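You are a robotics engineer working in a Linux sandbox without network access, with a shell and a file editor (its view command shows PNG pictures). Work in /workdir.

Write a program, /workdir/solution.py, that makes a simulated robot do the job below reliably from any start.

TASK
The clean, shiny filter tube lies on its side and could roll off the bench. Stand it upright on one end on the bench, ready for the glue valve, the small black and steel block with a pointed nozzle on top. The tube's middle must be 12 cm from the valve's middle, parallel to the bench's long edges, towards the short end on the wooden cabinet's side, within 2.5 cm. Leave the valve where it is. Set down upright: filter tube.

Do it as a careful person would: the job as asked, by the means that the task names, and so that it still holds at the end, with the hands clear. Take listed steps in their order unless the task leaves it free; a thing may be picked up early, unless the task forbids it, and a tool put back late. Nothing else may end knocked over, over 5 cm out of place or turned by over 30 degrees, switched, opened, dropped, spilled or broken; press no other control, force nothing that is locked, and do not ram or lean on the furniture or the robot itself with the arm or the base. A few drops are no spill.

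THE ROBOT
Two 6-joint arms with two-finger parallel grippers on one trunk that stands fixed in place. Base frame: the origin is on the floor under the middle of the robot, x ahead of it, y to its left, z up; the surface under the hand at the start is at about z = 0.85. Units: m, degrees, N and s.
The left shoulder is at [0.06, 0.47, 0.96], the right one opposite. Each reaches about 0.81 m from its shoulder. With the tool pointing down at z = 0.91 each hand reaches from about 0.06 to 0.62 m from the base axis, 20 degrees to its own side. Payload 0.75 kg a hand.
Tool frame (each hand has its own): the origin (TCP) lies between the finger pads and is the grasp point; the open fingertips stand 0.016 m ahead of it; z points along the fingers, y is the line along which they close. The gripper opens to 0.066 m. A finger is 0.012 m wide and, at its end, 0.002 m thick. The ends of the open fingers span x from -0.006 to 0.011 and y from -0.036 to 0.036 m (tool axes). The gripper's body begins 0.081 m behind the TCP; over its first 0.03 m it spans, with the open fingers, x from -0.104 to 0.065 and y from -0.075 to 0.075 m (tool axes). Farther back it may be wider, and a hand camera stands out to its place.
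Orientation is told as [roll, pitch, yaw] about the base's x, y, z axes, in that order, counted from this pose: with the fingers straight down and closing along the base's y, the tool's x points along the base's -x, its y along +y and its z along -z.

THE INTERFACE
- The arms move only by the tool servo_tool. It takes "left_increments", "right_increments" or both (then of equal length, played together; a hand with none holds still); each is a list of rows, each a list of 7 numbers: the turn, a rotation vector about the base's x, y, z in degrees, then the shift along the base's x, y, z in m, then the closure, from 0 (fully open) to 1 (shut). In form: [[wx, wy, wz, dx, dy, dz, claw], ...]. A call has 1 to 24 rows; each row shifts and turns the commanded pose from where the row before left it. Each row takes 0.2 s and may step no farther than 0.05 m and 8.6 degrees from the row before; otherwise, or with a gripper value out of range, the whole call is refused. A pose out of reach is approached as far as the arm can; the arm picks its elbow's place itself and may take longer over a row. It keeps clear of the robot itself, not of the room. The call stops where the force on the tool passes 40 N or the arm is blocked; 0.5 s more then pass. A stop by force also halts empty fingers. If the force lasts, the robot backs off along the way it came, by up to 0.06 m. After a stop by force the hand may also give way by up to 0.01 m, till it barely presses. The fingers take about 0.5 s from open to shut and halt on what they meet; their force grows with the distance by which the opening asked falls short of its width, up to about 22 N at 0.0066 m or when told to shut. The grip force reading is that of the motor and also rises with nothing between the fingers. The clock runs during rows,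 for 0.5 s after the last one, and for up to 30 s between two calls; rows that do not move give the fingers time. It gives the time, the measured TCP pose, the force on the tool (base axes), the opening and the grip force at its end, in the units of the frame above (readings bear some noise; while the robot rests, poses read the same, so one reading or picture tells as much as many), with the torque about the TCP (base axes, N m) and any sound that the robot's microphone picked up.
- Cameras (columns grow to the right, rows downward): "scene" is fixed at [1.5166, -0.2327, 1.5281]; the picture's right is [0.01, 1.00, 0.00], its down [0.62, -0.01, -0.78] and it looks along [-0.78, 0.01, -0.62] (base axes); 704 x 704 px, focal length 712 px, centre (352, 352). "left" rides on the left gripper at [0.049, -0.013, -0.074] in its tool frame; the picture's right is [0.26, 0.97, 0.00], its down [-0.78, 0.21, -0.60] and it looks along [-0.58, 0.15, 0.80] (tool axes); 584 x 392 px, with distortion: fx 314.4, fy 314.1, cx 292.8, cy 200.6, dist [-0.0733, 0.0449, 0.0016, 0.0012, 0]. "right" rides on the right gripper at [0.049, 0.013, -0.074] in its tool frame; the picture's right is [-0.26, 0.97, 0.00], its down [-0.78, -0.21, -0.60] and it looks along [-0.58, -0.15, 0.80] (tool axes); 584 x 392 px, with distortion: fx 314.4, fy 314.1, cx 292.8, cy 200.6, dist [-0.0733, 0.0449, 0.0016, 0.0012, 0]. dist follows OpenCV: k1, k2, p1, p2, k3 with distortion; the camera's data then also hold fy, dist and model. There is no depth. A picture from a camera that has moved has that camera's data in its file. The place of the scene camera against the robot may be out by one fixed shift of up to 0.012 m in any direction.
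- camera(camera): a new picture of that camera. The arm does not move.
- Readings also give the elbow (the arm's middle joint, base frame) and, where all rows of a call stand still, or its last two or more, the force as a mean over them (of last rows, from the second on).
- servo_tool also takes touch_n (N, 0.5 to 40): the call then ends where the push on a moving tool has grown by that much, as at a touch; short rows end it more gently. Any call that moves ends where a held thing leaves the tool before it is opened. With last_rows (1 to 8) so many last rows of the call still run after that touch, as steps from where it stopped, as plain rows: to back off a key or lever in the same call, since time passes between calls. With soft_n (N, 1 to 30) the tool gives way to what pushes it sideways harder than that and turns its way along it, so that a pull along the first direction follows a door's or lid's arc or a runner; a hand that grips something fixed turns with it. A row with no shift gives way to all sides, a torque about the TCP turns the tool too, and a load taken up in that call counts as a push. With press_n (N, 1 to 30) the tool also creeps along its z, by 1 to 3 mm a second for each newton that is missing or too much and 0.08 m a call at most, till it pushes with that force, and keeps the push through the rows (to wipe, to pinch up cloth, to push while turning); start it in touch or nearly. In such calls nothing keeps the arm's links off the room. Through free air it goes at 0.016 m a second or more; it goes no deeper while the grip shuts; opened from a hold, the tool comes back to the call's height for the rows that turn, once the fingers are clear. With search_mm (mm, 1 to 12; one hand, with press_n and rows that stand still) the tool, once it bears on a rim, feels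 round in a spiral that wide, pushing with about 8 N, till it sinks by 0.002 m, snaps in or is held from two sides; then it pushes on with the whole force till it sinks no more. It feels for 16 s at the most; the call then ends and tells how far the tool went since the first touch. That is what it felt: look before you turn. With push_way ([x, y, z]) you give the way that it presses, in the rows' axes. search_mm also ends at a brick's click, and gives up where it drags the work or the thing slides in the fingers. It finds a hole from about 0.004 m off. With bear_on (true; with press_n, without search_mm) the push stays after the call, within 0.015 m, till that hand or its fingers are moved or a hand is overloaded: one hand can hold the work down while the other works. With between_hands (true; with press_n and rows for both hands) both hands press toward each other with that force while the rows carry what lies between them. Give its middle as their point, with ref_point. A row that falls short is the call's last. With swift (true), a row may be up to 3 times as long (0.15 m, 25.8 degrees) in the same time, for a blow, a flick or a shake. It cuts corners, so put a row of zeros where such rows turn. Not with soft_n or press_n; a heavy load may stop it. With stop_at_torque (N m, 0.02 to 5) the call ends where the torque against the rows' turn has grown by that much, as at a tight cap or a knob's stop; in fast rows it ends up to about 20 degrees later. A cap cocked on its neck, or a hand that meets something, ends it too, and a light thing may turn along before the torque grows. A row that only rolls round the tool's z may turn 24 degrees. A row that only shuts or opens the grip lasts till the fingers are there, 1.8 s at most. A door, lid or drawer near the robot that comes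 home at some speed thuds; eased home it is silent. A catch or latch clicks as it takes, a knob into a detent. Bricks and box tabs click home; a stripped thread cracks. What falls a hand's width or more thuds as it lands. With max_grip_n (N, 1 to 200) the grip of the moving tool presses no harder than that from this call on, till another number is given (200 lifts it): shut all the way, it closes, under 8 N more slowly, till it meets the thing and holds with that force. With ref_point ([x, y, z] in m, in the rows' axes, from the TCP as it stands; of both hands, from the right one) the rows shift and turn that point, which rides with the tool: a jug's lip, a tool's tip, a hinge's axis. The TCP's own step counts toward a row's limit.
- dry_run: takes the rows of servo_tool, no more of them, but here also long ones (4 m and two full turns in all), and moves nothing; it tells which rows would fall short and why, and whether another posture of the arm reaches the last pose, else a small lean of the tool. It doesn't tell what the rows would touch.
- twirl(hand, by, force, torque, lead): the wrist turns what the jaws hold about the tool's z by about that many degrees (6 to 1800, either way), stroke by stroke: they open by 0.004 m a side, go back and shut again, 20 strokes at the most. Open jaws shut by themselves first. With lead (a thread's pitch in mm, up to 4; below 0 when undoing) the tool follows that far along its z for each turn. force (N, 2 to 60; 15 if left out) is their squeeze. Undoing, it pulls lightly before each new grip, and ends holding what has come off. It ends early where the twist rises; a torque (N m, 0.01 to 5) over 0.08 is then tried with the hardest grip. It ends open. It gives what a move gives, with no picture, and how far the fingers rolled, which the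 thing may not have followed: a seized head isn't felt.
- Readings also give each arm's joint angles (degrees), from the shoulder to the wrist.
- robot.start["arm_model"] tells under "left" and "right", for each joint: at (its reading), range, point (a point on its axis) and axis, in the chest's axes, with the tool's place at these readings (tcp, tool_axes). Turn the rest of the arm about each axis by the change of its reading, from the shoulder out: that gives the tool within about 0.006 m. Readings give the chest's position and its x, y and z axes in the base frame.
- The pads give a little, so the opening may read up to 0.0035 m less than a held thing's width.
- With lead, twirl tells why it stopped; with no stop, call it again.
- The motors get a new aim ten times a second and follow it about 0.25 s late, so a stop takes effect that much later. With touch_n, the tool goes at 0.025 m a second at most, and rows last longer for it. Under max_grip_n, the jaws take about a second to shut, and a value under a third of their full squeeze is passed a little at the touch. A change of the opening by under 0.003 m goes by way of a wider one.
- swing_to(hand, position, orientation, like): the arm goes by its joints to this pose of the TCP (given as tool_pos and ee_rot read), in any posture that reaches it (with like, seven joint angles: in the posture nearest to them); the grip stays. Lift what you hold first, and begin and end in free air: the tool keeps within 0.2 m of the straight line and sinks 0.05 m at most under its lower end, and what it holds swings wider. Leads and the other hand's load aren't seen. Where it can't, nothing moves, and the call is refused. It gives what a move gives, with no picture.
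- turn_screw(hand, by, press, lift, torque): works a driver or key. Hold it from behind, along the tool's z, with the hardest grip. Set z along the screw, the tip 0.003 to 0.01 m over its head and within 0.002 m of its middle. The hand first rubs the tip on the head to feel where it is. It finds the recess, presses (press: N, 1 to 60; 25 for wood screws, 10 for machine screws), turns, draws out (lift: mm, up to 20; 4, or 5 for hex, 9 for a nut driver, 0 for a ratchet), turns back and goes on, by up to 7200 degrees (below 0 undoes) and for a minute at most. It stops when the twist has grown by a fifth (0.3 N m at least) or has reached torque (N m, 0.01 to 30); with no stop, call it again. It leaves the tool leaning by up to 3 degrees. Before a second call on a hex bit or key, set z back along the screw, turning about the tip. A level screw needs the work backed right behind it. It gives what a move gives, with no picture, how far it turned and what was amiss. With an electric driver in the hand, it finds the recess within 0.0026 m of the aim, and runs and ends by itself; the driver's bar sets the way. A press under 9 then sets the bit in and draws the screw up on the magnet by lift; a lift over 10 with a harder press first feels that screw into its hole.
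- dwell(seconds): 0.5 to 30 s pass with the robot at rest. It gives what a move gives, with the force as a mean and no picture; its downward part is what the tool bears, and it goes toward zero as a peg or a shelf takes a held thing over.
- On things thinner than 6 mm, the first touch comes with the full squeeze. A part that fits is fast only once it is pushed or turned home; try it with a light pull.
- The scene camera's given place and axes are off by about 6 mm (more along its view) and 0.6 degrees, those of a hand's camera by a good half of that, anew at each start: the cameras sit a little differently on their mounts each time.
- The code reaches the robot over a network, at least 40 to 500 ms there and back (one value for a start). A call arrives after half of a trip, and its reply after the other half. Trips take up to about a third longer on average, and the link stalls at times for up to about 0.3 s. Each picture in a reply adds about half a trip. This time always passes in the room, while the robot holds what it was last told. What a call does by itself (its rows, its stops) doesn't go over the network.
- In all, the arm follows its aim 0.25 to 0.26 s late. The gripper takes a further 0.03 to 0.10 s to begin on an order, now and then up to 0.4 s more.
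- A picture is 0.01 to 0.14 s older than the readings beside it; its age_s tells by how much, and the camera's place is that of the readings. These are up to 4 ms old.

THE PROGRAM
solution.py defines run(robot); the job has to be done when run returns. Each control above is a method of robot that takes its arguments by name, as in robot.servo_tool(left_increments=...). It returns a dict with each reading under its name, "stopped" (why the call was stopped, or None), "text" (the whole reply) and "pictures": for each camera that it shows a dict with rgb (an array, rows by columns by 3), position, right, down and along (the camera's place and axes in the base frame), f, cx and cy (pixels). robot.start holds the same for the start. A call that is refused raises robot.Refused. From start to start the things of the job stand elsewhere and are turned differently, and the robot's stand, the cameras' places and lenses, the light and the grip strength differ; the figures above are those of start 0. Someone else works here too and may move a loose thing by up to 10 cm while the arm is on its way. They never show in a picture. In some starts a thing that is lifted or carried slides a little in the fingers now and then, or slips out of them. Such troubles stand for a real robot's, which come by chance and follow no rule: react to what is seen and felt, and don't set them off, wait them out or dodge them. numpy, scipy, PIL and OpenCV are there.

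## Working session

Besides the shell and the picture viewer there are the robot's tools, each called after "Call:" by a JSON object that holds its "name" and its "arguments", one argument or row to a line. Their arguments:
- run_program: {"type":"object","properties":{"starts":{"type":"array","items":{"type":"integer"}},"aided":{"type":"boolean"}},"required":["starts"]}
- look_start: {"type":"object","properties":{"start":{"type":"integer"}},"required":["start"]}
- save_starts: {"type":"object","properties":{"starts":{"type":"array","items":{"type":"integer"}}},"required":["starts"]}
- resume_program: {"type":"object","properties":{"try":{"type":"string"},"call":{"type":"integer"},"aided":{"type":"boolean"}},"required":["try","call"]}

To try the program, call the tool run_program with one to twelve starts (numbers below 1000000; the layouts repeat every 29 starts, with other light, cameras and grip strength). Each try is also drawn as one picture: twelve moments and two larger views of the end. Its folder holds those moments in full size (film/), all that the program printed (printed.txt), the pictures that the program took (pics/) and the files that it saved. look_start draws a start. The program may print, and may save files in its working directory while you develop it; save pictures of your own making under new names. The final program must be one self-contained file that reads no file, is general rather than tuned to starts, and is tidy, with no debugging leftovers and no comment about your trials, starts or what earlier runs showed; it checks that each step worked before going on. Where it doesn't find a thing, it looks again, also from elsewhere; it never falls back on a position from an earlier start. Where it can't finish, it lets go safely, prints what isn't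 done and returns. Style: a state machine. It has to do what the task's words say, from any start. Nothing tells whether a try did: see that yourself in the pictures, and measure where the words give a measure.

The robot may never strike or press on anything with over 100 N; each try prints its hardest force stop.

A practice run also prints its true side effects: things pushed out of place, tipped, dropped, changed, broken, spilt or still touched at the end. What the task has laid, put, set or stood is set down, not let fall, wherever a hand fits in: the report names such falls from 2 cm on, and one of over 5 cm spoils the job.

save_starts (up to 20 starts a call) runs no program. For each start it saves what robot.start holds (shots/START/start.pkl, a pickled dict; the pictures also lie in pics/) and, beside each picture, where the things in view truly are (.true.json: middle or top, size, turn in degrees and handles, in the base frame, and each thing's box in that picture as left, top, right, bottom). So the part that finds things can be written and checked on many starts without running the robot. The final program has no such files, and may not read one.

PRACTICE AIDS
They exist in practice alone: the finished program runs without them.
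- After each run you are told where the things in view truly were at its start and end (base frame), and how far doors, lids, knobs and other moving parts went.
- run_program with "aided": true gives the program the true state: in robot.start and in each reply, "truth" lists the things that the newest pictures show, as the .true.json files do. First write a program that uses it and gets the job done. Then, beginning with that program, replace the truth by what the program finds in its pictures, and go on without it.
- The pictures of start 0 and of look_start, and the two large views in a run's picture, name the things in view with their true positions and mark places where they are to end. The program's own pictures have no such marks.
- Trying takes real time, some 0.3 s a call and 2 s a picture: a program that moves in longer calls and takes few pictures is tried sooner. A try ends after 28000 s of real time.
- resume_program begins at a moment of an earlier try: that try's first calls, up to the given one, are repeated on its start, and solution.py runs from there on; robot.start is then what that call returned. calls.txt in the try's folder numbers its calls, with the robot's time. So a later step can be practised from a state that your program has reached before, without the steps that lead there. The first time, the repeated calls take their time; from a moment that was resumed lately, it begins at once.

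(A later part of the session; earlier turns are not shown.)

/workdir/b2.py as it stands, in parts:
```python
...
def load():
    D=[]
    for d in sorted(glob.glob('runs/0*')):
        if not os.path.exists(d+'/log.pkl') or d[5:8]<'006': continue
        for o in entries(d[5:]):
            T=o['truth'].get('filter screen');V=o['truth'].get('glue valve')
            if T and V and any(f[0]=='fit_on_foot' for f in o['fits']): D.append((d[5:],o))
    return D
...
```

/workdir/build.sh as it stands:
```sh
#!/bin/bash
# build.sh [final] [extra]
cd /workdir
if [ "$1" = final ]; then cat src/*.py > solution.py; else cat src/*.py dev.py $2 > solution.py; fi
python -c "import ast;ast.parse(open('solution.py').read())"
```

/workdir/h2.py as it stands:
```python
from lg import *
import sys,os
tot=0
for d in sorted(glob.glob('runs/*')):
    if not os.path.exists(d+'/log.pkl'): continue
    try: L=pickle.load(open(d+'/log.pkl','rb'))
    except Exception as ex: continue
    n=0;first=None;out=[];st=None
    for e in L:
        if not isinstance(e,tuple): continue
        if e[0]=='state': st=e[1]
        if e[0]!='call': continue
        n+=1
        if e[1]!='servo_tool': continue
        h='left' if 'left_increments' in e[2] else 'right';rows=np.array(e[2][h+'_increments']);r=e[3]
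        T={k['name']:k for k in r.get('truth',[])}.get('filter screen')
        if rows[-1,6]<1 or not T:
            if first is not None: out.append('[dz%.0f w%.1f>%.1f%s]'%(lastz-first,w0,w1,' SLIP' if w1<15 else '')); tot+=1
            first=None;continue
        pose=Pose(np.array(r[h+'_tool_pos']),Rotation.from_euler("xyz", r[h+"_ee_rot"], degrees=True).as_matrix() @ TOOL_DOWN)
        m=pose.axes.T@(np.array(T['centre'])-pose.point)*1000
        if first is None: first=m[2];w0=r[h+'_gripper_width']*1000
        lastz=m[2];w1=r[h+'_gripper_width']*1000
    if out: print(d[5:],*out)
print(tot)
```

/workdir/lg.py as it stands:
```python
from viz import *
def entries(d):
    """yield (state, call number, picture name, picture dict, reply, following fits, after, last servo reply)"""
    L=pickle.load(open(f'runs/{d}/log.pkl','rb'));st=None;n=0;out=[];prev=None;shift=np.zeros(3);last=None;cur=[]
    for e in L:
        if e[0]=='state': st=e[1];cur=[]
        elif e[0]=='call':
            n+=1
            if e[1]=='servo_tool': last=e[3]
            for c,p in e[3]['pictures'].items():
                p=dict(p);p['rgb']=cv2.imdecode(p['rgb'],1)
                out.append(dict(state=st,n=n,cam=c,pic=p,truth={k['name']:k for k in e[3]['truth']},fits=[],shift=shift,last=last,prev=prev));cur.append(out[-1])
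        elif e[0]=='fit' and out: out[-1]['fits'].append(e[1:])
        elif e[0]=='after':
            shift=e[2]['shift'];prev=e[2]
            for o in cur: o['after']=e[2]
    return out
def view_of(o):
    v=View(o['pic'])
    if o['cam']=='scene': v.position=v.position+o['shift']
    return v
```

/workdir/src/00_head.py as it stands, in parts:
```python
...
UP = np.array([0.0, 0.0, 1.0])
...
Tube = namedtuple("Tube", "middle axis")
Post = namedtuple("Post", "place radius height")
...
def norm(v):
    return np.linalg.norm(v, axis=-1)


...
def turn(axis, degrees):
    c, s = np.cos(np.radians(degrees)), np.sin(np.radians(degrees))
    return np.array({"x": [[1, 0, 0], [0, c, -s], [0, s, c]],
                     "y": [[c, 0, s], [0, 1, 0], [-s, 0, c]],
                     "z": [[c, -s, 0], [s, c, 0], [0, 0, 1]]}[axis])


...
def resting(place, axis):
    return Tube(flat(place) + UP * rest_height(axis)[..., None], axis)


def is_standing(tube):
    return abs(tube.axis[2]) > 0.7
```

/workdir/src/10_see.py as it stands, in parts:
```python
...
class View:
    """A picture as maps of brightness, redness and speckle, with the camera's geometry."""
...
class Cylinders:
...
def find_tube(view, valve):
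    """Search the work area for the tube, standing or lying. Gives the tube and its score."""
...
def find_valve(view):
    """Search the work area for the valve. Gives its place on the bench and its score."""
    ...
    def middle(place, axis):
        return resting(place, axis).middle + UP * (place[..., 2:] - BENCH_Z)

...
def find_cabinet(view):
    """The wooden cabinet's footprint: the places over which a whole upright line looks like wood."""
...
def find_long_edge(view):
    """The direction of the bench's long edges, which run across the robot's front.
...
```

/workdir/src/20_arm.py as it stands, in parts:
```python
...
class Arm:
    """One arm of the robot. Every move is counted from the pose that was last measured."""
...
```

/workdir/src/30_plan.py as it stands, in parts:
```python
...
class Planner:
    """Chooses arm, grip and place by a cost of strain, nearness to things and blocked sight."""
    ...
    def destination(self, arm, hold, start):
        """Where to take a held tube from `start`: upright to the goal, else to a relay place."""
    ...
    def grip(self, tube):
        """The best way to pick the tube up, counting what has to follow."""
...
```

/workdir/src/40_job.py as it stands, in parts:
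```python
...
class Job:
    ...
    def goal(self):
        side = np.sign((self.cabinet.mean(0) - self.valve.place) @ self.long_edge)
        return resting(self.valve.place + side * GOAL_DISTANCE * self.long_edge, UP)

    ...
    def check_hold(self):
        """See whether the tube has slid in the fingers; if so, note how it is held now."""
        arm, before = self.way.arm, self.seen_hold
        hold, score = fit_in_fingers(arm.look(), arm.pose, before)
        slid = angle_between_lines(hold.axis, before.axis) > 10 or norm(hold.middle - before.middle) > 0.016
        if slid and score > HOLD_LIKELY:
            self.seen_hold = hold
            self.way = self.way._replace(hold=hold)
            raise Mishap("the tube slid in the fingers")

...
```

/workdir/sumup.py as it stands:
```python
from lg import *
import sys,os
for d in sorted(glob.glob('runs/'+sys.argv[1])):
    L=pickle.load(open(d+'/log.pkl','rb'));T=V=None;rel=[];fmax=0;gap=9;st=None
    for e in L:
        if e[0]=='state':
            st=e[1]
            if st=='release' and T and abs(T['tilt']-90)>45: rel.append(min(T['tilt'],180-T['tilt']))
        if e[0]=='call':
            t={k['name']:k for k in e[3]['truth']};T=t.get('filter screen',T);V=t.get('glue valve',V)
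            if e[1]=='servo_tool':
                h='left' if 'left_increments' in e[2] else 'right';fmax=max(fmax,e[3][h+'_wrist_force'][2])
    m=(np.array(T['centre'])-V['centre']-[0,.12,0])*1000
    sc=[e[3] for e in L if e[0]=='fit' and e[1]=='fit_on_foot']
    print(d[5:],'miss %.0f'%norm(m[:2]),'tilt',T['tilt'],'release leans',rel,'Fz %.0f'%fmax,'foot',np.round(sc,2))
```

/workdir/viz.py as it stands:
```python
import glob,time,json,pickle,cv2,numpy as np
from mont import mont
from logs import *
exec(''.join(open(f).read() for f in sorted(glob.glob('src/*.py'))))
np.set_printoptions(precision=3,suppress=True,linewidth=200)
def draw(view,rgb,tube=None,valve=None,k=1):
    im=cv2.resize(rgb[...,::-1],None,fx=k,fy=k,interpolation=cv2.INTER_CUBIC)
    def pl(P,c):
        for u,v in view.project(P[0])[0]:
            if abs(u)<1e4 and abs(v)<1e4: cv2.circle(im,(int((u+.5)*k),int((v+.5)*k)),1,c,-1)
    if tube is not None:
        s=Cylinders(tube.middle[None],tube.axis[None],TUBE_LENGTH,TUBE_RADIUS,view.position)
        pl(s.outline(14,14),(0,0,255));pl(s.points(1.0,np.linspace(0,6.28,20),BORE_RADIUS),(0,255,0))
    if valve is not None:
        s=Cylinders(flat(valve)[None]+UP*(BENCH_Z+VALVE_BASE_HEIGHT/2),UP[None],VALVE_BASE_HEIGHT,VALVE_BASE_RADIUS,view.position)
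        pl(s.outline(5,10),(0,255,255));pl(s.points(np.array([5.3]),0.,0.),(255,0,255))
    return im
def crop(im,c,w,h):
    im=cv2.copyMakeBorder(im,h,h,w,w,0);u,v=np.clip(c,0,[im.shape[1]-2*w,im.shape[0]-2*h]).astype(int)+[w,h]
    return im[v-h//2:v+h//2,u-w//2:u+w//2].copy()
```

```bash
cd /workdir; cat > p1.py <<'EOF'
from lg import *
import sys,multiprocessing as mp
class R: pass
def planner(n):
    S=pickle.load(open(f'shots/{n}/start.pkl','rb'))
    v=View(S['pictures']['scene']);le=find_long_edge(v);cab=find_cabinet(v);vp,vs=find_valve(v);t,s=find_tube(v,Post(vp,.03,.1))
    r=R();r.start=S;arms=[Arm(r,a) for a in('left','right')]
    g=resting(vp+np.sign((cab.mean(0)-vp)@le)*.12*le,UP)
    return Planner(arms,Post(vp,.03,.102),g,cab,v.position),t
def one(n):
    pl,t=planner(n);t0=time.process_time();pl.relay_places;dt=time.process_time()-t0;w0=pl.grip(t);out=[]
    for along in (0.003,0.018,0.042):
        s=''
        for slant in range(-60,121,6):
            ax=turn('y',-slant-.5)[:,2];w=pl.destination(w0.arm,Tube(0.005*UP+along*ax,ax),t.middle)
            s+='X' if w.cost==np.inf else '_' if not is_standing(w.tube) else 'G' if norm(w.tube.middle-pl.goal.middle)<1e-6 else '|'
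        out.append(s)
    return '%d %s c%.1f g(%.0f %.0f) %.1fs '%(n,w0.arm.name[0],w0.cost,*pl.goal.middle[:2]*1000,dt)+' '.join(out)
if __name__=='__main__':
    cv2.setNumThreads(1)
    print('\n'.join(mp.Pool(2).map(one,range(203,232))))
EOF
time python p1.py
```

```text
203 l c0.5 g(534 -14) 1.8s GGGGGG|||||||||GGGGG___________ GGGGGG||||||||||GGGGGG_________ GGGGG|||||||||||GGGGGGGG_______
204 l c0.5 g(482 73) 1.7s GGGGGGGGGG||GGGGGGGG___________ GGGGGGGGGG|||GGGGGGGGG_________ GGGGGGGGG||||GGGGGGGGGGG_______
205 l c0.6 g(584 9) 1.9s GGGGG|||||||||||GGGG___________ GGGGG|||||||||||GGGGGG_________ GGGG|||||||||||||GGGGGGG_______
206 l c0.6 g(592 43) 1.3s GGGGGG||||||||||GGGG___________ GGGGG|||||||||||GGGGGG_________ GGGGG|||||||||||GGGGGGGG_______
207 l c4.2 g(619 -96) 0.9s __|||||||||||||||______________ __|||||||||||||||______________ __|||||||||||||||______________
208 l c0.5 g(556 33) 1.8s GGGGGGG||||||||GGGGG___________ GGGGGG|||||||||GGGGGGG_________ GGGGGG|||||||||GGGGGGGGG_______
209 l c0.4 g(528 13) 1.8s GGGGGGG||||||||GGGGG___________ GGGGGGG||||||||GGGGGGG_________ GGGGGG|||||||||GGGGGGGGG_______
210 l c1.4 g(648 31) 0.7s GGG||||||||||||||_GG___________ GGG||||||||||||||_GGGG_________ GG|||||||||||||||__GGGGG_______
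211 l c0.5 g(462 104) 1.7s GGGGGGGGGGGGGGGGGGGG___________ GGGGGGGGGGG|GGGGGGGGGG_________ GGGGGGGGGGG|GGGGGGGGGGGG_______
212 l c0.5 g(498 -34) 1.8s GGGGGG|||||||||GGGGG___________ GGGGGG|||||||||GGGGGGG_________ GGGGGG||||||||||GGGGGGGG_______
213 l c4.2 g(582 -161) 0.9s __|||||||||||||||______________ __|||||||||||||||______________ __|||||||||||||||______________
214 l c4.1 g(607 -134) 1.0s __|||||||||||||||______________ __|||||||||||||||______________ __|||||||||||||||______________
215 l c1.0 g(584 -4) 1.9s GGGG|||||||||||||GGG___________ GGGG|||||||||||||GGGGG_________ GGGG|||||||||||||GGGGGGG_______
216 l c0.4 g(502 69) 1.7s GGGGGGGGG||||GGGGGGG___________ GGGGGGGGG||||GGGGGGGGG_________ GGGGGGGGG|||||GGGGGGGGGG_______
217 l c4.5 g(623 -75) 1.0s __|||||||||||||||______________ __|||||||||||||||______________ __|||||||||||||||______________
218 l c3.8 g(536 -128) 1.3s __|||||||||||||||______________ __|||||||||||||||___GG_________ __|||||||||||||||____GGG_______
219 l c1.0 g(598 4) 1.9s GGGG|||||||||||||GGG___________ GGGG|||||||||||||GGGGG_________ GGGG|||||||||||||GGGGGGG_______
220 l c2.1 g(601 -34) 1.6s GGG||||||||||||||_GG___________ GG|||||||||||||||__GGG_________ GG|||||||||||||||__GGGGG_______
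221 l c0.8 g(518 -74) 1.8s GGGG|||||||||||||GGG___________ GGGG|||||||||||||GGGGG_________ GGGG|||||||||||||GGGGGGG_______
222 l c0.8 g(474 -110) 1.8s GGGG|||||||||||||GGG___________ GGGG|||||||||||||GGGGG_________ GGGG|||||||||||||GGGGGGG_______
223 l c0.4 g(455 15) 1.7s GGGGGGGGG||||GGGGGGG___________ GGGGGGGGG||||GGGGGGGGG_________ GGGGGGGGG|||||GGGGGGGGGG_______
224 l c0.5 g(466 68) 1.6s GGGGGGGGGG||GGGGGGGG___________ GGGGGGGGGG||GGGGGGGGGG_________ GGGGGGGGGG|||GGGGGGGGGGG_______
225 l c4.2 g(607 -119) 0.9s __|||||||||||||||______________ __|||||||||||||||______________ __|||||||||||||||______________
226 l c0.5 g(564 76) 1.2s GGGGGGG|||||||GGGGGG___________ GGGGGGG||||||||GGGGGGG_________ GGGGGGG||||||||GGGGGGGGG_______
227 l c0.5 g(553 19) 1.8s GGGGGG|||||||||GGGGG___________ GGGGGG|||||||||GGGGGGG_________ GGGGGG||||||||||GGGGGGGG_______
228 l c4.1 g(613 -133) 0.9s __|||||||||||||||______________ __|||||||||||||||______________ __|||||||||||||||______________
229 l c0.4 g(491 -5) 1.8s GGGGGGG|||||||GGGGGG___________ GGGGGGG||||||||GGGGGGG_________ GGGGGGG||||||||GGGGGGGGG_______
230 l c0.8 g(521 -72) 1.8s GGGG|||||||||||||GGG___________ GGGG|||||||||||||GGGGG_________ GGGG|||||||||||||GGGGGGG_______
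231 l c4.6 g(620 -82) 1.0s __|||||||||||||||______________ __|||||||||||||||______________ __|||||||||||||||______________
real	3m34.742s
user	6m40.212s
sys	0m0.594s
```

Call:
{"name": "run_program", "arguments": {
  "starts": [206,237,205,9,12,20,23,2,19,8,15,207],
  "aided": true
}}

```text
start 206: the program ran to its end; ended at 62 s after 45 calls; force stops 0; side effects: none; picture: runs/019_start206/film.png
truly, at the start (base frame, m): filter screen middle [0.493, 0.12, 0.864], turned -90.0 degrees; bench middle top [0.85, -0.13, 0.85], turned -90.0 degrees; glue valve nozzle middle [0.598, -0.086, 0.935], turned -90.0 degrees; glue valve middle [0.598, -0.085, 0.886], turned -90.0 degrees
truly, at the end (base frame, m): filter screen middle [0.597, 0.023, 0.907], turned 43.0 degrees; bench middle top [0.85, -0.13, 0.85], turned -90.0 degrees
truly, parts that move: discs drawer slides from 0 (shut) to 190 (open) mm: 0 at the start, 0 to 0 on the way, 0 at the end; seals drawer slides from 0 (shut) to 190 (open) mm: 0 at the start, 0 to 0 on the way, 0 at the end; needle case lid turns from 0 (shut) to 170 (open) degrees: -0 at the start, -0 to -0 on the way, -0 at the end; needles drawer slides from 0 (shut) to 190 (open) mm: 0 at the start, 0 to 0 on the way, 0 at the end; needle case lid turns from 0 (shut) to 170 (open) degrees: -0 at the start, -0 to -0 on the way, -0 at the end; needle case lid turns from 0 (shut) to 170 (open) degrees: -0 at the start, -0 to -0 on the way, -0 at the end; nozzle case lid turns from 0 (shut) to 170 (open) degrees: -0 at the start, -0 to -0 on the way, -0 at the end
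Done: the filter tube stands 8 mm from its place beside the valve.
surv plan appr alig grip carr set_ insp rele surv

start 237: the program ran to its end; ended at 80 s after 79 calls; force stops 0; side effects: none; picture: runs/019_start237/film.png
truly, at the start (base frame, m): filter screen middle [0.443, 0.12, 0.864], turned -90.0 degrees; bench middle top [0.8, -0.13, 0.85], turned -90.0 degrees; glue valve nozzle middle [0.561, -0.094, 0.935], turned -90.0 degrees; glue valve middle [0.561, -0.093, 0.886], turned -90.0 degrees
truly, at the end (base frame, m): filter screen middle [0.564, 0.027, 0.907], turned 100.0 degrees; bench middle top [0.8, -0.13, 0.85], turned -90.0 degrees; parts scale tare button middle [0.524, -0.6, 0.869], slid to -0.0 (shut 0.0, open 0.002)
truly, parts that move: parts scale tare button slides from 0 (shut) to 2 (open) mm: -0 at the start, -0 to -0 on the way, -0 at the end; discs drawer slides from 0 (shut) to 190 (open) mm: 0 at the start, 0 to 0 on the way, 0 at the end; seals drawer slides from 0 (shut) to 190 (open) mm: 0 at the start, 0 to 0 on the way, 0 at the end; needle case lid turns from 0 (shut) to 170 (open) degrees: -0 at the start, -0 to -0 on the way, -0 at the end; needles drawer slides from 0 (shut) to 190 (open) mm: 0 at the start, 0 to 0 on the way, 0 at the end; needle case lid turns from 0 (shut) to 170 (open) degrees: -0 at the start, -0 to -0 on the way, -0 at the end; needle case lid turns from 0 (shut) to 170 (open) degrees: -0 at the start, -0 to -0 on the way, -0 at the end; nozzle case lid turns from 0 (shut) to 170 (open) degrees: -0 at the start, -0 to -0 on the way, -0 at the end
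Done: the filter tube stands 3 mm from its place beside the valve.
surv plan appr alig grip carr set_ insp carr set_ insp rele surv

start 205: the program ran to its end; ended at 180 s after 142 calls; force stops 0; side effects: none; picture: runs/019_start205/film.png
truly, at the start (base frame, m): filter screen middle [0.443, 0.12, 0.864], turned -90.0 degrees; bench middle top [0.8, -0.13, 0.85], turned -90.0 degrees; glue valve nozzle middle [0.557, -0.108, 0.935], turned -90.0 degrees; glue valve middle [0.557, -0.107, 0.886], turned -90.0 degrees
truly, at the end (base frame, m): filter screen middle [0.555, 0.012, 0.907], turned 7.0 degrees; bench middle top [0.8, -0.13, 0.85], turned -90.0 degrees; parts scale tare button middle [0.524, -0.6, 0.869], slid to -0.0 (shut 0.0, open 0.002); glue valve nozzle middle [0.557, -0.108, 0.935], turned -90.0 degrees
truly, parts that move: parts scale tare button slides from 0 (shut) to 2 (open) mm: -0 at the start, -0 to -0 on the way, -0 at the end; discs drawer slides from 0 (shut) to 190 (open) mm: 0 at the start, 0 to 0 on the way, 0 at the end; seals drawer slides from 0 (shut) to 190 (open) mm: 0 at the start, 0 to 0 on the way, 0 at the end; needle case lid turns from 0 (shut) to 170 (open) degrees: -0 at the start, -0 to -0 on the way, -0 at the end; needle case lid turns from 0 (shut) to 170 (open) degrees: -0 at the start, -0 to -0 on the way, -0 at the end; needle case lid turns from 0 (shut) to 170 (open) degrees: -0 at the start, -0 to -0 on the way, -0 at the end; nozzle case lid turns from 0 (shut) to 170 (open) degrees: -0 at the start, -0 to -0 on the way, -0 at the end
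Done: the filter tube stands 1 mm from its place beside the valve.
surv plan appr plan appr plan appr alig grip carr set_ rele surv plan appr alig grip carr !the left arm was stopped: stopped in row 8 (left hand): the held thing left the tool; the  reco surv plan appr alig grip carr set_ insp carr set_ insp rele surv

start 9: the program ran to its end; ended at 88 s after 80 calls; force stops 0; side effects: none; picture: runs/019_start9/film.png
truly, at the start (base frame, m): filter screen middle [0.443, 0.17, 0.864], turned -90.0 degrees; bench middle top [0.8, -0.08, 0.85], turned -90.0 degrees; glue valve nozzle middle [0.505, -0.165, 0.935], turned -90.0 degrees; glue valve middle [0.505, -0.164, 0.886], turned -90.0 degrees; seals drawer middle [0.815, 0.289, 0.987], slid to 0.0 (shut 0.0, open 0.19); discs drawer middle [0.815, 0.289, 0.896], slid to 0.0 (shut 0.0, open 0.19); coils drawer middle [0.813, 0.489, 0.987], slid to 0.0 (shut 0.0, open 0.19)
truly, at the end (base frame, m): filter screen middle [0.508, -0.051, 0.907], turned 22.0 degrees; bench middle top [0.8, -0.08, 0.85], turned -90.0 degrees; glue valve nozzle middle [0.505, -0.165, 0.935], turned -90.0 degrees; glue valve middle [0.505, -0.164, 0.886], turned -90.0 degrees; parts scale tare button middle [0.524, -0.55, 0.869], slid to -0.0 (shut 0.0, open 0.002); parts scale middle [0.61, -0.495, 0.859], turned -90.0 degrees
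truly, parts that move: seals drawer slides from 0 (shut) to 190 (open) mm: 0 at the start, 0 to 0 on the way, 0 at the end; discs drawer slides from 0 (shut) to 190 (open) mm: 0 at the start, 0 to 0 on the way, 0 at the end; coils drawer slides from 0 (shut) to 190 (open) mm: 0 at the start, 0 to 0 on the way, 0 at the end; parts scale tare button slides from 0 (shut) to 2 (open) mm: -0 at the start, -0 to -0 on the way, -0 at the end; needle case lid turns from 0 (shut) to 170 (open) degrees: -0 at the start, -0 to -0 on the way, -0 at the end; needle case lid turns from 0 (shut) to 170 (open) degrees: -0 at the start, -0 to -0 on the way, -0 at the end; needle case lid turns from 0 (shut) to 170 (open) degrees: -0 at the start, -0 to -0 on the way, -0 at the end; needle case lid turns from 0 (shut) to 170 (open) degrees: -0 at the start, -0 to -0 on the way, -0 at the end
Done: the filter tube stands 7 mm from its place beside the valve.
surv plan appr plan appr alig grip carr set_ insp carr set_ insp rele surv

start 12: the program ran to its end; ended at 83 s after 80 calls; force stops 0; side effects: none; picture: runs/019_start12/film.png
truly, at the start (base frame, m): filter screen middle [0.443, 0.12, 0.864], turned -90.0 degrees; bench middle top [0.8, -0.13, 0.85], turned -90.0 degrees; glue valve nozzle middle [0.583, -0.113, 0.935], turned -90.0 degrees; glue valve middle [0.583, -0.112, 0.886], turned -90.0 degrees
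truly, at the end (base frame, m): filter screen middle [0.588, 0.0, 0.907], turned 40.0 degrees; bench middle top [0.8, -0.13, 0.85], turned -90.0 degrees; parts scale tare button middle [0.524, -0.6, 0.869], slid to -0.0 (shut 0.0, open 0.002)
truly, parts that move: parts scale tare button slides from 0 (shut) to 2 (open) mm: -0 at the start, -0 to -0 on the way, -0 at the end; discs drawer slides from 0 (shut) to 190 (open) mm: 0 at the start, 0 to 0 on the way, 0 at the end; seals drawer slides from 0 (shut) to 190 (open) mm: 0 at the start, 0 to 0 on the way, 0 at the end; needle case lid turns from 0 (shut) to 170 (open) degrees: -0 at the start, -0 to -0 on the way, -0 at the end; needles drawer slides from 0 (shut) to 190 (open) mm: 0 at the start, 0 to 0 on the way, 0 at the end; needle case lid turns from 0 (shut) to 170 (open) degrees: -0 at the start, -0 to -0 on the way, -0 at the end; needle case lid turns from 0 (shut) to 170 (open) degrees: -0 at the start, -0 to -0 on the way, -0 at the end; nozzle case lid turns from 0 (shut) to 170 (open) degrees: -0 at the start, -0 to -0 on the way, -0 at the end
Done: the filter tube stands 10 mm from its place beside the valve.
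surv plan appr plan appr alig grip carr set_ insp carr set_ insp rele surv

start 20: the program ran to its end; ended at 57 s after 46 calls; force stops 0; side effects: none; picture: runs/019_start20/film.png
truly, at the start (base frame, m): filter screen middle [0.443, 0.12, 0.864], turned -90.0 degrees; bench middle top [0.8, -0.13, 0.85], turned -90.0 degrees; glue valve nozzle middle [0.475, -0.094, 0.935], turned -90.0 degrees; glue valve middle [0.475, -0.093, 0.886], turned -90.0 degrees
truly, at the end (base frame, m): filter screen middle [0.486, 0.025, 0.907], turned 4.0 degrees; bench middle top [0.8, -0.13, 0.85], turned -90.0 degrees; glue valve nozzle middle [0.475, -0.094, 0.935], turned -90.0 degrees; glue valve middle [0.475, -0.093, 0.886], turned -90.0 degrees; parts scale tare button middle [0.524, -0.6, 0.869], slid to -0.0 (shut 0.0, open 0.002)
truly, parts that move: parts scale tare button slides from 0 (shut) to 2 (open) mm: -0 at the start, -0 to -0 on the way, -0 at the end; discs drawer slides from 0 (shut) to 190 (open) mm: 0 at the start, 0 to 0 on the way, 0 at the end; seals drawer slides from 0 (shut) to 190 (open) mm: 0 at the start, 0 to 0 on the way, 0 at the end; needle case lid turns from 0 (shut) to 170 (open) degrees: -0 at the start, -0 to -0 on the way, -0 at the end; needle case lid turns from 0 (shut) to 170 (open) degrees: -0 at the start, -0 to -0 on the way, -0 at the end; needle case lid turns from 0 (shut) to 170 (open) degrees: -0 at the start, -0 to -0 on the way, -0 at the end; nozzle case lid turns from 0 (shut) to 170 (open) degrees: -0 at the start, -0 to -0 on the way, -0 at the end
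Done: the filter tube stands 9 mm from its place beside the valve.
surv plan appr plan appr alig grip carr set_ insp rele surv

start 23: the program ran to its end; ended at 70 s after 71 calls; force stops 0; side effects: none; picture: runs/019_start23/film.png
truly, at the start (base frame, m): filter screen middle [0.443, 0.17, 0.864], turned -90.0 degrees; bench middle top [0.8, -0.08, 0.85], turned -90.0 degrees; glue valve nozzle middle [0.576, -0.053, 0.935], turned -90.0 degrees; glue valve middle [0.576, -0.052, 0.886], turned -90.0 degrees
truly, at the end (base frame, m): filter screen middle [0.582, 0.062, 0.907], turned 33.0 degrees; bench middle top [0.8, -0.08, 0.85], turned -90.0 degrees; parts scale tare button middle [0.524, -0.55, 0.869], slid to -0.0 (shut 0.0, open 0.002)
truly, parts that move: parts scale tare button slides from 0 (shut) to 2 (open) mm: -0 at the start, -0 to -0 on the way, -0 at the end; discs drawer slides from 0 (shut) to 190 (open) mm: 0 at the start, 0 to 0 on the way, 0 at the end; seals drawer slides from 0 (shut) to 190 (open) mm: 0 at the start, 0 to 0 on the way, 0 at the end; needle case lid turns from 0 (shut) to 170 (open) degrees: -0 at the start, -0 to -0 on the way, -0 at the end; needle case lid turns from 0 (shut) to 170 (open) degrees: -0 at the start, -0 to -0 on the way, -0 at the end; needle case lid turns from 0 (shut) to 170 (open) degrees: -0 at the start, -0 to -0 on the way, -0 at the end; nozzle case lid turns from 0 (shut) to 170 (open) degrees: -0 at the start, -0 to -0 on the way, -0 at the end
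Done: the filter tube stands 8 mm from its place beside the valve.
surv plan appr plan appr alig grip carr set_ insp carr set_ insp rele surv

start 2: the program ran to its end; ended at 94 s after 83 calls; force stops 0; side effects: none; picture: runs/019_start2/film.png
truly, at the start (base frame, m): filter screen middle [0.443, 0.12, 0.864], turned -90.0 degrees; bench middle top [0.8, -0.13, 0.85], turned -90.0 degrees; glue valve nozzle middle [0.557, -0.108, 0.935], turned -90.0 degrees; glue valve middle [0.557, -0.107, 0.886], turned -90.0 degrees
truly, at the end (base frame, m): filter screen middle [0.561, 0.001, 0.907], turned 179.0 degrees; bench middle top [0.8, -0.13, 0.85], turned -90.0 degrees; parts scale tare button middle [0.524, -0.6, 0.869], slid to -0.0 (shut 0.0, open 0.002); glue valve nozzle middle [0.557, -0.108, 0.935], turned -90.0 degrees
truly, parts that move: parts scale tare button slides from 0 (shut) to 2 (open) mm: -0 at the start, -0 to -0 on the way, -0 at the end; discs drawer slides from 0 (shut) to 190 (open) mm: 0 at the start, 0 to 0 on the way, 0 at the end; seals drawer slides from 0 (shut) to 190 (open) mm: 0 at the start, 0 to 0 on the way, 0 at the end; needle case lid turns from 0 (shut) to 170 (open) degrees: -0 at the start, -0 to -0 on the way, -0 at the end; needle case lid turns from 0 (shut) to 170 (open) degrees: -0 at the start, -0 to -0 on the way, -0 at the end; nozzle case lid turns from 0 (shut) to 170 (open) degrees: -0 at the start, -0 to -0 on the way, -0 at the end
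Done: the filter tube stands 8 mm from its place beside the valve.
surv plan appr plan appr plan appr alig grip carr set_ insp carr set_ insp rele surv

start 19: the program ran to its end; ended at 56 s after 45 calls; force stops 0; side effects: none; picture: runs/019_start19/film.png
truly, at the start (base frame, m): filter screen middle [0.443, 0.07, 0.864], turned -90.0 degrees; bench middle top [0.8, -0.18, 0.85], turned -90.0 degrees; glue valve nozzle middle [0.485, -0.222, 0.935], turned -90.0 degrees; glue valve middle [0.485, -0.221, 0.886], turned -90.0 degrees
truly, at the end (base frame, m): filter screen middle [0.493, -0.105, 0.907], turned 27.0 degrees; bench middle top [0.8, -0.18, 0.85], turned -90.0 degrees; glue valve nozzle middle [0.485, -0.222, 0.935], turned -90.0 degrees; glue valve middle [0.485, -0.221, 0.886], turned -90.0 degrees
truly, parts that move: parts scale tare button slides from 0 (shut) to 2 (open) mm: -0 at the start, -0 to -0 on the way, -0 at the end; discs drawer slides from 0 (shut) to 190 (open) mm: 0 at the start, 0 to 0 on the way, 0 at the end; seals drawer slides from 0 (shut) to 190 (open) mm: 0 at the start, 0 to 0 on the way, 0 at the end; needle case lid turns from 0 (shut) to 170 (open) degrees: -0 at the start, -0 to -0 on the way, -0 at the end; needles drawer slides from 0 (shut) to 190 (open) mm: 0 at the start, 0 to 0 on the way, 0 at the end; needle case lid turns from 0 (shut) to 170 (open) degrees: -0 at the start, -0 to -0 on the way, -0 at the end; needle case lid turns from 0 (shut) to 170 (open) degrees: -0 at the start, -0 to -0 on the way, -0 at the end; needle case lid turns from 0 (shut) to 170 (open) degrees: -0 at the start, -0 to -0 on the way, -0 at the end
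Done: the filter tube stands 7 mm from its place beside the valve.
surv plan appr alig grip carr set_ insp rele surv

start 8: the program ran to its end; ended at 106 s after 113 calls; force stops 0; side effects: none; picture: runs/019_start8/film.png
truly, at the start (base frame, m): filter screen middle [0.443, 0.17, 0.864], turned -90.0 degrees; bench middle top [0.8, -0.08, 0.85], turned -90.0 degrees; glue valve nozzle middle [0.483, -0.022, 0.935], turned -90.0 degrees; glue valve middle [0.483, -0.021, 0.886], turned -90.0 degrees; seals drawer middle [0.815, 0.289, 0.987], slid to 0.0 (shut 0.0, open 0.19)
truly, at the end (base frame, m): filter screen middle [0.484, 0.096, 0.907], turned 101.0 degrees; bench middle top [0.8, -0.08, 0.85], turned -90.0 degrees; parts scale tare button middle [0.524, -0.55, 0.869], slid to -0.0 (shut 0.0, open 0.002)
truly, parts that move: seals drawer slides from 0 (shut) to 190 (open) mm: 0 at the start, 0 to 0 on the way, 0 at the end; parts scale tare button slides from 0 (shut) to 2 (open) mm: -0 at the start, -0 to -0 on the way, -0 at the end; discs drawer slides from 0 (shut) to 190 (open) mm: 0 at the start, 0 to 0 on the way, 0 at the end; needle case lid turns from 0 (shut) to 170 (open) degrees: -0 at the start, -0 to -0 on the way, -0 at the end; needle case lid turns from 0 (shut) to 170 (open) degrees: -0 at the start, -0 to -0 on the way, -0 at the end; needle case lid turns from 0 (shut) to 170 (open) degrees: -0 at the start, -0 to -0 on the way, -0 at the end; nozzle case lid turns from 0 (shut) to 170 (open) degrees: -0 at the start, -0 to -0 on the way, -0 at the end
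Done: the filter tube stands 1 mm from its place beside the valve.
surv plan appr plan appr alig grip carr set_ insp !the tube slid in the fingers reco carr set_ insp carr set_ insp rele surv

start 15: the program ran to its end; ended at 172 s after 133 calls; force stops 0; side effects: none; picture: runs/019_start15/film.png
truly, at the start (base frame, m): filter screen middle [0.443, 0.12, 0.864], turned -90.0 degrees; bench middle top [0.8, -0.13, 0.85], turned -90.0 degrees; glue valve nozzle middle [0.545, -0.258, 0.935], turned -90.0 degrees; rubber stamp middle [0.52, 0.78, 0.889], turned -85.0 degrees; glue valve middle [0.545, -0.257, 0.886], turned -90.0 degrees; ink pad middle [0.6, 0.645, 0.858], turned -90.0 degrees; stock card middle [0.61, 0.775, 0.85], its own corners [[0.57, 0.837, 0.85], [0.574, 0.71, 0.85], [0.65, 0.713, 0.85], [0.646, 0.84, 0.85]], 100% lying open; stock card middle [0.71, 0.775, 0.85], its own corners [[0.675, 0.84, 0.85], [0.669, 0.714, 0.85], [0.745, 0.71, 0.85], [0.751, 0.836, 0.85]], 100% lying open
truly, at the end (base frame, m): filter screen middle [0.543, -0.146, 0.907], turned -76.0 degrees; bench middle top [0.8, -0.13, 0.85], turned -90.0 degrees; glue valve nozzle middle [0.545, -0.258, 0.935], turned -90.0 degrees; glue valve middle [0.545, -0.257, 0.886], turned -90.0 degrees; parts scale tare button middle [0.524, -0.6, 0.869], slid to -0.0 (shut 0.0, open 0.002)
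truly, parts that move: seals drawer slides from 0 (shut) to 190 (open) mm: 0 at the start, 0 to 0 on the way, 0 at the end; discs drawer slides from 0 (shut) to 190 (open) mm: 0 at the start, 0 to 0 on the way, 0 at the end; needles drawer slides from 0 (shut) to 190 (open) mm: 0 at the start, 0 to 0 on the way, 0 at the end; needle case lid turns from 0 (shut) to 170 (open) degrees: -0 at the start, -0 to -0 on the way, -0 at the end; returns drawer slides from 0 (shut) to 190 (open) mm: 0 at the start, 0 to 0 on the way, 0 at the end; needle case lid turns from 0 (shut) to 170 (open) degrees: -0 at the start, -0 to -0 on the way, -0 at the end; needle case lid turns from 0 (shut) to 170 (open) degrees: -0 at the start, -0 to -0 on the way, -0 at the end; nozzle case lid turns from 0 (shut) to 170 (open) degrees: -0 at the start, -0 to -0 on the way, -0 at the end
Done: the filter tube stands 6 mm from its place beside the valve.
surv plan appr plan appr plan appr alig grip carr set_ rele surv plan appr alig grip carr set_ insp carr set_ insp rele surv

start 207: the program ran to its end; ended at 137 s after 128 calls; force stops 0; side effects: none; picture: runs/019_start207/film.png
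truly, at the start (base frame, m): filter screen middle [0.493, 0.07, 0.864], turned -90.0 degrees; bench middle top [0.85, -0.18, 0.85], turned -90.0 degrees; glue valve nozzle middle [0.603, -0.212, 0.935], turned -90.0 degrees; glue valve middle [0.603, -0.211, 0.886], turned -90.0 degrees
truly, at the end (base frame, m): filter screen middle [0.596, -0.088, 0.907], turned 53.0 degrees; bench middle top [0.85, -0.18, 0.85], turned -90.0 degrees; glue valve nozzle middle [0.603, -0.212, 0.935], turned -90.0 degrees
truly, parts that move: discs drawer slides from 0 (shut) to 190 (open) mm: 0 at the start, 0 to 0 on the way, 0 at the end; seals drawer slides from 0 (shut) to 190 (open) mm: 0 at the start, 0 to 0 on the way, 0 at the end; needle case lid turns from 0 (shut) to 170 (open) degrees: -0 at the start, -0 to -0 on the way, -0 at the end; needle case lid turns from 0 (shut) to 170 (open) degrees: -0 at the start, -0 to -0 on the way, -0 at the end; needle case lid turns from 0 (shut) to 170 (open) degrees: -0 at the start, -0 to -0 on the way, -0 at the end; needles drawer slides from 0 (shut) to 190 (open) mm: 0 at the start, 0 to 0 on the way, 0 at the end; nozzle case lid turns from 0 (shut) to 170 (open) degrees: -0 at the start, -0 to -0 on the way, -0 at the end; needle case lid turns from 0 (shut) to 170 (open) degrees: -0 at the start, -0 to -0 on the way, -0 at the end
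Done: the filter tube stands 3 mm from its place beside the valve.
surv plan appr alig grip carr set_ rele surv plan appr alig grip carr set_ insp carr set_ insp rele surv
```

```bash
cd /workdir; python sumup.py '019*'; python h2.py | grep 019_; for s in 8 205; do python show.py 019_start$s | grep -E 'CARRY|INSP|RECO|runs' | cut -c1-330; done
```

```text
019_start12 miss 9 tilt 0 release leans [2] Fz 16 foot [0.83 0.87]
019_start15 miss 9 tilt 0 release leans [5] Fz 17 foot [0.82 0.79]
019_start19 miss 9 tilt 0 release leans [3] Fz 13 foot [0.68]
019_start2 miss 13 tilt 0 release leans [2] Fz 13 foot [0.76 0.74]
019_start20 miss 11 tilt 0 release leans [2] Fz 19 foot [0.7]
019_start205 miss 2 tilt 0 release leans [2] Fz 21 foot [0.68 0.64]
019_start206 miss 12 tilt 0 release leans [1] Fz 15 foot [0.66]
019_start207 miss 8 tilt 0 release leans [0] Fz 17 foot [0.76 0.78]
019_start23 miss 8 tilt 0 release leans [4] Fz 17 foot [0.66 0.62]
019_start237 miss 3 tilt 0 release leans [1] Fz 14 foot [0.78 0.79]
019_start8 miss 3 tilt 0 release leans [1] Fz 14 foot [0.65 0.64]
019_start9 miss 8 tilt 0 release leans [5] Fz 18 foot [0.67 0.61]
019_start12 [dz4 w27.6>27.5]
019_start15 [dz0 w27.3>27.3] [dz-2 w27.7>27.5]
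019_start19 [dz14 w27.6>27.6]
019_start2 [dz5 w27.5>27.5]
019_start20 [dz8 w27.6>27.4]
019_start205 [dz-2 w27.2>27.2] [dz31 w27.3>0.2 SLIP] [dz6 w27.6>27.5]
019_start206 [dz8 w27.7>27.2]
019_start207 [dz-0 w27.6>27.5] [dz4 w27.7>27.6]
019_start23 [dz12 w27.4>27.4]
019_start237 [dz4 w27.5>27.3]
019_start8 [dz2 w27.5>27.4]
019_start9 [dz6 w27.7>27.8]
runs/019_start8
  CARRY T(443 172 37) y1 t90 H(s57 a9 p5 0.57) T(468 147 74) y-49 t83 H(s53 a9 p7 0.44) T(490 119 86) y61 t48 H(s54 a5 p4 0.55) T(506 93 100) y9 t7 H(s55 a5 p4 0.57) T(507 92 101) y9 t6 H(s55 a6 p4 0.58) left c0.4 th52 (499 79 57) lean0 az-2 | #33 t37 p(496 78 104) w27.4 T(507 92 101) y9 t6
  INSPECT T(506 90 57) y10 t2 H(s52 a4 p3 0.64) !!the tube slid in the fingers shift(49 -13)
  RECOVER
  CARRY T(506 89 85) y10 t2 H(s51 a4 p3 0.64) T(511 93 90) y1 t3 H(s51 a5 p3 0.66) left c0.5 th52 (499 79 57) lean0 az-12 | #54 t53 p(498 79 91) w27.4 T(511 93 90) y1 t3
  INSPECT T(514 93 58) y2 t3 H(s51 a4 p4 0.61) T(514 93 58) y2 t3 valve (499 -41) 0.91; _foot (531 76 58) lean3 0.65; shift(23 -10)
  CARRY T(514 92 102) y2 t3 H(s51 a4 p4 0.62) T(482 97 116) y11 t1 H(s48 a6 p7 0.50) left c0.1 th52 (473 82 57) lean0 az-3 | #80 t73 p(470 83 118) w27.4 T(482 97 116) y11 t1
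  INSPECT T(484 97 57) y11 t1 H(s53 a3 p3 0.58) T(484 97 57) y11 t1 valve (473 -38) 0.91; _foot (472 84 58) lean2 0.64; shift(23 -10)
runs/019_start205
  CARRY T(385 196 41) y-39 t90 H(s70 a11 p5 0.73) T(413 90 51) y-13 t93 H(s70 a11 p5 0.73) left c3.9 th70 (420 90 14) yaw-15 tilt0 az-180 | #26 t39 p(402 97 53) w27.2 T(413 90 51) y-13 t93
  CARRY T(415 84 43) y-14 t90 H(s53 a17 p5 0.73) STOP stopped in row 8 (left hand): the held thing left the tool; the commanded pose is now the measured one !!the left arm was stopped: stopped in row 8 (left hand): the held thing left the tool; the commanded pose is now the measured one left c0.2 th52 (567 16 57) lean0 az-62 | #
  RECOVER
  CARRY T(415 87 42) y-10 t90 H(s48 a12 p7 0.72) T(494 39 101) y74 t43 H(s51 a11 p5 0.83) T(566 11 91) y-67 t0 H(s51 a11 p5 0.77) left c0.2 th52 (567 17 57) lean0 az-62 | #93 t126 p(568 19 104) w27.6 T(566 11 91) y-67 t0
  INSPECT T(567 11 57) y-71 t0 H(s52 a11 p5 0.82) T(567 11 57) y-71 t0 valve (568 -103) 0.89; _foot (581 14 57) lean1 0.68; shift(-27 11)
  CARRY T(569 10 89) y-71 t0 H(s51 a10 p5 0.76) T(555 12 102) y-83 t2 H(s51 a11 p5 0.80) left c0.0 th52 (557 19 57) lean0 az-72 | #112 t145 p(557 19 115) w27.6 T(555 12 101) y-83 t2
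  INSPECT T(554 13 57) y-83 t2 H(s53 a11 p5 0.83) T(554 13 57) y-83 t2 valve (557 -101) 0.89; _foot (554 20 57) lean1 0.64; shift(-27 11)
```

```bash
cd /workdir; sed -i 's/norm(hold.middle - before.middle) > 0.016/norm(hold.middle - before.middle) > 0.02/' src/40_job.py; cat > tw_slide.py <<'EOF'


def TWEAK(job):
    rnd = np.random.default_rng(int(job.robot.start['left_tool_pos'][0] * 1e5))
    left = [2]
    grip = job.grip
    def g():
        if not left[0] or is_standing(job.tube):
            return grip()
        left[0] -= 1
        believed, arm = job.way.hold, job.way.arm
        job.way = job.way._replace(hold=Tube(believed.middle + 0.026 * believed.axis, believed.axis))
        r = grip()
        job.way = job.way._replace(hold=believed); job.seen_hold = believed
        key = f"{arm.name}_increments"
        n = int(rnd.integers(2, 9))
        arm.robot.servo_tool(**{key: [[0, 0, 0, 0, 0, 0, 1.0]] * 3}, max_grip_n=1)
        arm.robot.servo_tool(**{key: [[0, 0, 0, 0, 0, 0.011, 1.0]] * n + [[0, 0, 0, 0, 0, 0, 1.0]] * 3})
        arm.reading = arm.robot.servo_tool(**{key: [[0, 0, 0, 0, 0, 0, 1.0]] * 2}, max_grip_n=200)
        return r
    job.grip = g
EOF
./build.sh dev tw_slide.py
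```

```text
(no output)
```

Call:
{"name": "run_program", "arguments": {
  "starts": [206,237,207,211,220,222],
  "aided": true
}}

```text
start 206: the program ran to its end; ended at 204 s after 153 calls; force stops 0; side effects: none; picture: runs/020_start206/film.png
truly, at the start (base frame, m): filter screen middle [0.493, 0.12, 0.864], turned -90.0 degrees; bench middle top [0.85, -0.13, 0.85], turned -90.0 degrees; glue valve nozzle middle [0.598, -0.086, 0.935], turned -90.0 degrees; glue valve middle [0.598, -0.085, 0.886], turned -90.0 degrees
truly, at the end (base frame, m): filter screen middle [0.597, 0.026, 0.907], turned 34.0 degrees; bench middle top [0.85, -0.13, 0.85], turned -90.0 degrees
truly, parts that move: discs drawer slides from 0 (shut) to 190 (open) mm: 0 at the start, 0 to 0 on the way, 0 at the end; seals drawer slides from 0 (shut) to 190 (open) mm: 0 at the start, 0 to 0 on the way, 0 at the end; needle case lid turns from 0 (shut) to 170 (open) degrees: -0 at the start, -0 to -0 on the way, -0 at the end; needle case lid turns from 0 (shut) to 170 (open) degrees: -0 at the start, -0 to -0 on the way, -0 at the end; needles drawer slides from 0 (shut) to 190 (open) mm: 0 at the start, 0 to 0 on the way, 0 at the end; nozzle case lid turns from 0 (shut) to 170 (open) degrees: -0 at the start, -0 to -0 on the way, -0 at the end
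Done: the filter tube stands 5 mm from its place beside the valve.
surv plan appr alig grip carr !the tube is not in the fingers reco surv plan appr alig grip carr !the tube slid in the fingers reco carr set_ insp carr set_ insp carr set_ insp rele surv plan appr alig grip carr set_ insp rele surv

start 237: the program ran to its end; ended at 112 s after 108 calls; force stops 0; side effects: none; picture: runs/020_start237/film.png
truly, at the start (base frame, m): filter screen middle [0.443, 0.12, 0.864], turned -90.0 degrees; bench middle top [0.8, -0.13, 0.85], turned -90.0 degrees; glue valve nozzle middle [0.561, -0.094, 0.935], turned -90.0 degrees; glue valve middle [0.561, -0.093, 0.886], turned -90.0 degrees
truly, at the end (base frame, m): filter screen middle [0.562, 0.024, 0.907], turned -178.0 degrees; bench middle top [0.8, -0.13, 0.85], turned -90.0 degrees; parts scale tare button middle [0.524, -0.6, 0.869], slid to -0.0 (shut 0.0, open 0.002)
truly, parts that move: parts scale tare button slides from 0 (shut) to 2 (open) mm: -0 at the start, -0 to -0 on the way, -0 at the end; discs drawer slides from 0 (shut) to 190 (open) mm: 0 at the start, 0 to 0 on the way, 0 at the end; needle case lid turns from 0 (shut) to 170 (open) degrees: -0 at the start, -0 to -0 on the way, -0 at the end; seals drawer slides from 0 (shut) to 190 (open) mm: 0 at the start, 0 to 0 on the way, 0 at the end; needle case lid turns from 0 (shut) to 170 (open) degrees: -0 at the start, -0 to -0 on the way, -0 at the end; needle case lid turns from 0 (shut) to 170 (open) degrees: -0 at the start, -0 to -0 on the way, -0 at the end; needles drawer slides from 0 (shut) to 190 (open) mm: 0 at the start, 0 to 0 on the way, 0 at the end; nozzle case lid turns from 0 (shut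) to 170 (open) degrees: -0 at the start, -0 to -0 on the way, -0 at the end
Done: the filter tube stands 2 mm from its place beside the valve.
surv plan appr plan appr plan appr alig grip carr !the tube slid in the fingers reco carr !the left arm was stopped: stopped in row 11 (left hand): the held thing left the tool; the reco surv plan appr alig grip carr !the tube slid in the fingers reco carr set_ insp carr set_ insp rele surv

start 207: the program ran to its end; ended at 142 s after 129 calls; force stops 0; side effects: none; picture: runs/020_start207/film.png
truly, at the start (base frame, m): filter screen middle [0.493, 0.07, 0.864], turned -90.0 degrees; bench middle top [0.85, -0.18, 0.85], turned -90.0 degrees; glue valve nozzle middle [0.603, -0.212, 0.935], turned -90.0 degrees; glue valve middle [0.603, -0.211, 0.886], turned -90.0 degrees
truly, at the end (base frame, m): filter screen middle [0.612, -0.093, 0.907], turned 99.0 degrees; bench middle top [0.85, -0.18, 0.85], turned -90.0 degrees; glue valve nozzle middle [0.603, -0.212, 0.935], turned -90.0 degrees
truly, parts that move: discs drawer slides from 0 (shut) to 190 (open) mm: 0 at the start, 0 to 0 on the way, 0 at the end; seals drawer slides from 0 (shut) to 190 (open) mm: 0 at the start, 0 to 0 on the way, 0 at the end; needle case lid turns from 0 (shut) to 170 (open) degrees: -0 at the start, -0 to -0 on the way, -0 at the end; needle case lid turns from 0 (shut) to 170 (open) degrees: -0 at the start, -0 to -0 on the way, -0 at the end; needle case lid turns from 0 (shut) to 170 (open) degrees: -0 at the start, -0 to -0 on the way, -0 at the end; nozzle case lid turns from 0 (shut) to 170 (open) degrees: -0 at the start, -0 to -0 on the way, -0 at the end; needle case lid turns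 from 0 (shut) to 170 (open) degrees: -0 at the start, -0 to -0 on the way, -0 at the end
Done: the filter tube stands 13 mm from its place beside the valve.
surv plan appr alig grip carr !the tube slid in the fingers reco carr set_ rele surv plan appr alig grip carr !the tube slid in the fingers reco carr set_ insp carr set_ insp rele surv

start 211: the program ran to its end; ended at 76 s after 75 calls; force stops 0; side effects: none; picture: runs/020_start211/film.png
truly, at the start (base frame, m): filter screen middle [0.443, 0.17, 0.864], turned -90.0 degrees; bench middle top [0.8, -0.08, 0.85], turned -90.0 degrees; glue valve nozzle middle [0.483, -0.022, 0.935], turned -90.0 degrees; glue valve middle [0.483, -0.021, 0.886], turned -90.0 degrees
truly, at the end (base frame, m): filter screen middle [0.486, 0.091, 0.907], turned 36.0 degrees; bench middle top [0.8, -0.08, 0.85], turned -90.0 degrees; parts scale tare button middle [0.524, -0.55, 0.869], slid to -0.0 (shut 0.0, open 0.002)
truly, parts that move: parts scale tare button slides from 0 (shut) to 2 (open) mm: -0 at the start, -0 to -0 on the way, -0 at the end; discs drawer slides from 0 (shut) to 190 (open) mm: 0 at the start, 0 to 0 on the way, 0 at the end; seals drawer slides from 0 (shut) to 190 (open) mm: 0 at the start, 0 to 0 on the way, 0 at the end; needle case lid turns from 0 (shut) to 170 (open) degrees: -0 at the start, -0 to -0 on the way, -0 at the end; needle case lid turns from 0 (shut) to 170 (open) degrees: -0 at the start, -0 to -0 on the way, -0 at the end; nozzle case lid turns from 0 (shut) to 170 (open) degrees: -0 at the start, -0 to -0 on the way, -0 at the end; needle case lid turns from 0 (shut) to 170 (open) degrees: -0 at the start, -0 to -0 on the way,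 -0 at the end
Done: the filter tube stands 4 mm from its place beside the valve.
surv plan appr plan appr alig grip carr !the tube slid in the fingers reco carr set_ insp carr set_ insp rele surv

start 220: the program ran to its end; ended at 450 s after 320 calls; force stops 0; side effects: none; picture: runs/020_start220/film.png
truly, at the start (base frame, m): filter screen middle [0.493, 0.17, 0.864], turned -90.0 degrees; bench middle top [0.85, -0.08, 0.85], turned -90.0 degrees; glue valve nozzle middle [0.606, -0.159, 0.935], turned -90.0 degrees; glue valve middle [0.606, -0.158, 0.886], turned -90.0 degrees
truly, at the end (base frame, m): filter screen middle [0.607, -0.042, 0.907], turned -29.0 degrees; bench middle top [0.85, -0.08, 0.85], turned -90.0 degrees
truly, parts that move: parts scale tare button slides from 0 (shut) to 2 (open) mm: -0 at the start, -0 to -0 on the way, -0 at the end; discs drawer slides from 0 (shut) to 190 (open) mm: 0 at the start, 0 to 0 on the way, 0 at the end; seals drawer slides from 0 (shut) to 190 (open) mm: 0 at the start, 0 to 0 on the way, 0 at the end; needle case lid turns from 0 (shut) to 170 (open) degrees: -0 at the start, -0 to -0 on the way, -0 at the end; needle case lid turns from 0 (shut) to 170 (open) degrees: -0 at the start, -0 to -0 on the way, -0 at the end; needle case lid turns from 0 (shut) to 170 (open) degrees: -0 at the start, -0 to -0 on the way, -0 at the end; nozzle case lid turns from 0 (shut) to 170 (open) degrees: -0 at the start, -0 to -0 on the way, -0 at the end; needle case lid turns from 0 (shut) to 170 (open) degrees: -0 at the start, -0 to -0 on the way, -0 at the end
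Done: the filter tube stands 4 mm from its place beside the valve.
surv plan appr alig grip carr !the tube slid in the fingers reco carr set_ rele surv plan appr plan appr alig grip carr !the tube slid in the fingers reco carr set_ insp carr set_ insp carr set_ insp carr !the tube slid in the fingers reco carr set_ insp carr set_ insp carr set_ insp rele surv plan appr plan appr plan appr alig grip carr set_ insp carr set_ insp rele surv

start 222: the program ran to its end; ended at 134 s after 121 calls; force stops 0; side effects: none; picture: runs/020_start222/film.png
truly, at the start (base frame, m): filter screen middle [0.443, 0.07, 0.864], turned -90.0 degrees; bench middle top [0.8, -0.18, 0.85], turned -90.0 degrees; glue valve nozzle middle [0.485, -0.222, 0.935], turned -90.0 degrees; glue valve middle [0.485, -0.221, 0.886], turned -90.0 degrees
truly, at the end (base frame, m): filter screen middle [0.487, -0.097, 0.907], turned -168.0 degrees; bench middle top [0.8, -0.18, 0.85], turned -90.0 degrees; glue valve nozzle middle [0.485, -0.222, 0.935], turned -90.0 degrees; glue valve middle [0.485, -0.221, 0.886], turned -90.0 degrees
truly, parts that move: discs drawer slides from 0 (shut) to 190 (open) mm: 0 at the start, 0 to 0 on the way, 0 at the end; seals drawer slides from 0 (shut) to 190 (open) mm: 0 at the start, 0 to 0 on the way, 0 at the end; needle case lid turns from 0 (shut) to 170 (open) degrees: -0 at the start, -0 to -0 on the way, -0 at the end; needle case lid turns from 0 (shut) to 170 (open) degrees: -0 at the start, -0 to -0 on the way, -0 at the end; needle case lid turns from 0 (shut) to 170 (open) degrees: -0 at the start, -0 to -0 on the way, -0 at the end; nozzle case lid turns from 0 (shut) to 170 (open) degrees: -0 at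 the start, -0 to -0 on the way, -0 at the end; parts scale tare button slides from 0 (shut) to 2 (open) mm: -0 at the start, -0 to -0 on the way, -0 at the end
Done: the filter tube stands 6 mm from its place beside the valve.
surv plan appr plan appr alig grip carr !the tube slid in the fingers reco carr set_ insp rele surv plan appr alig grip carr set_ insp carr set_ insp rele surv
```

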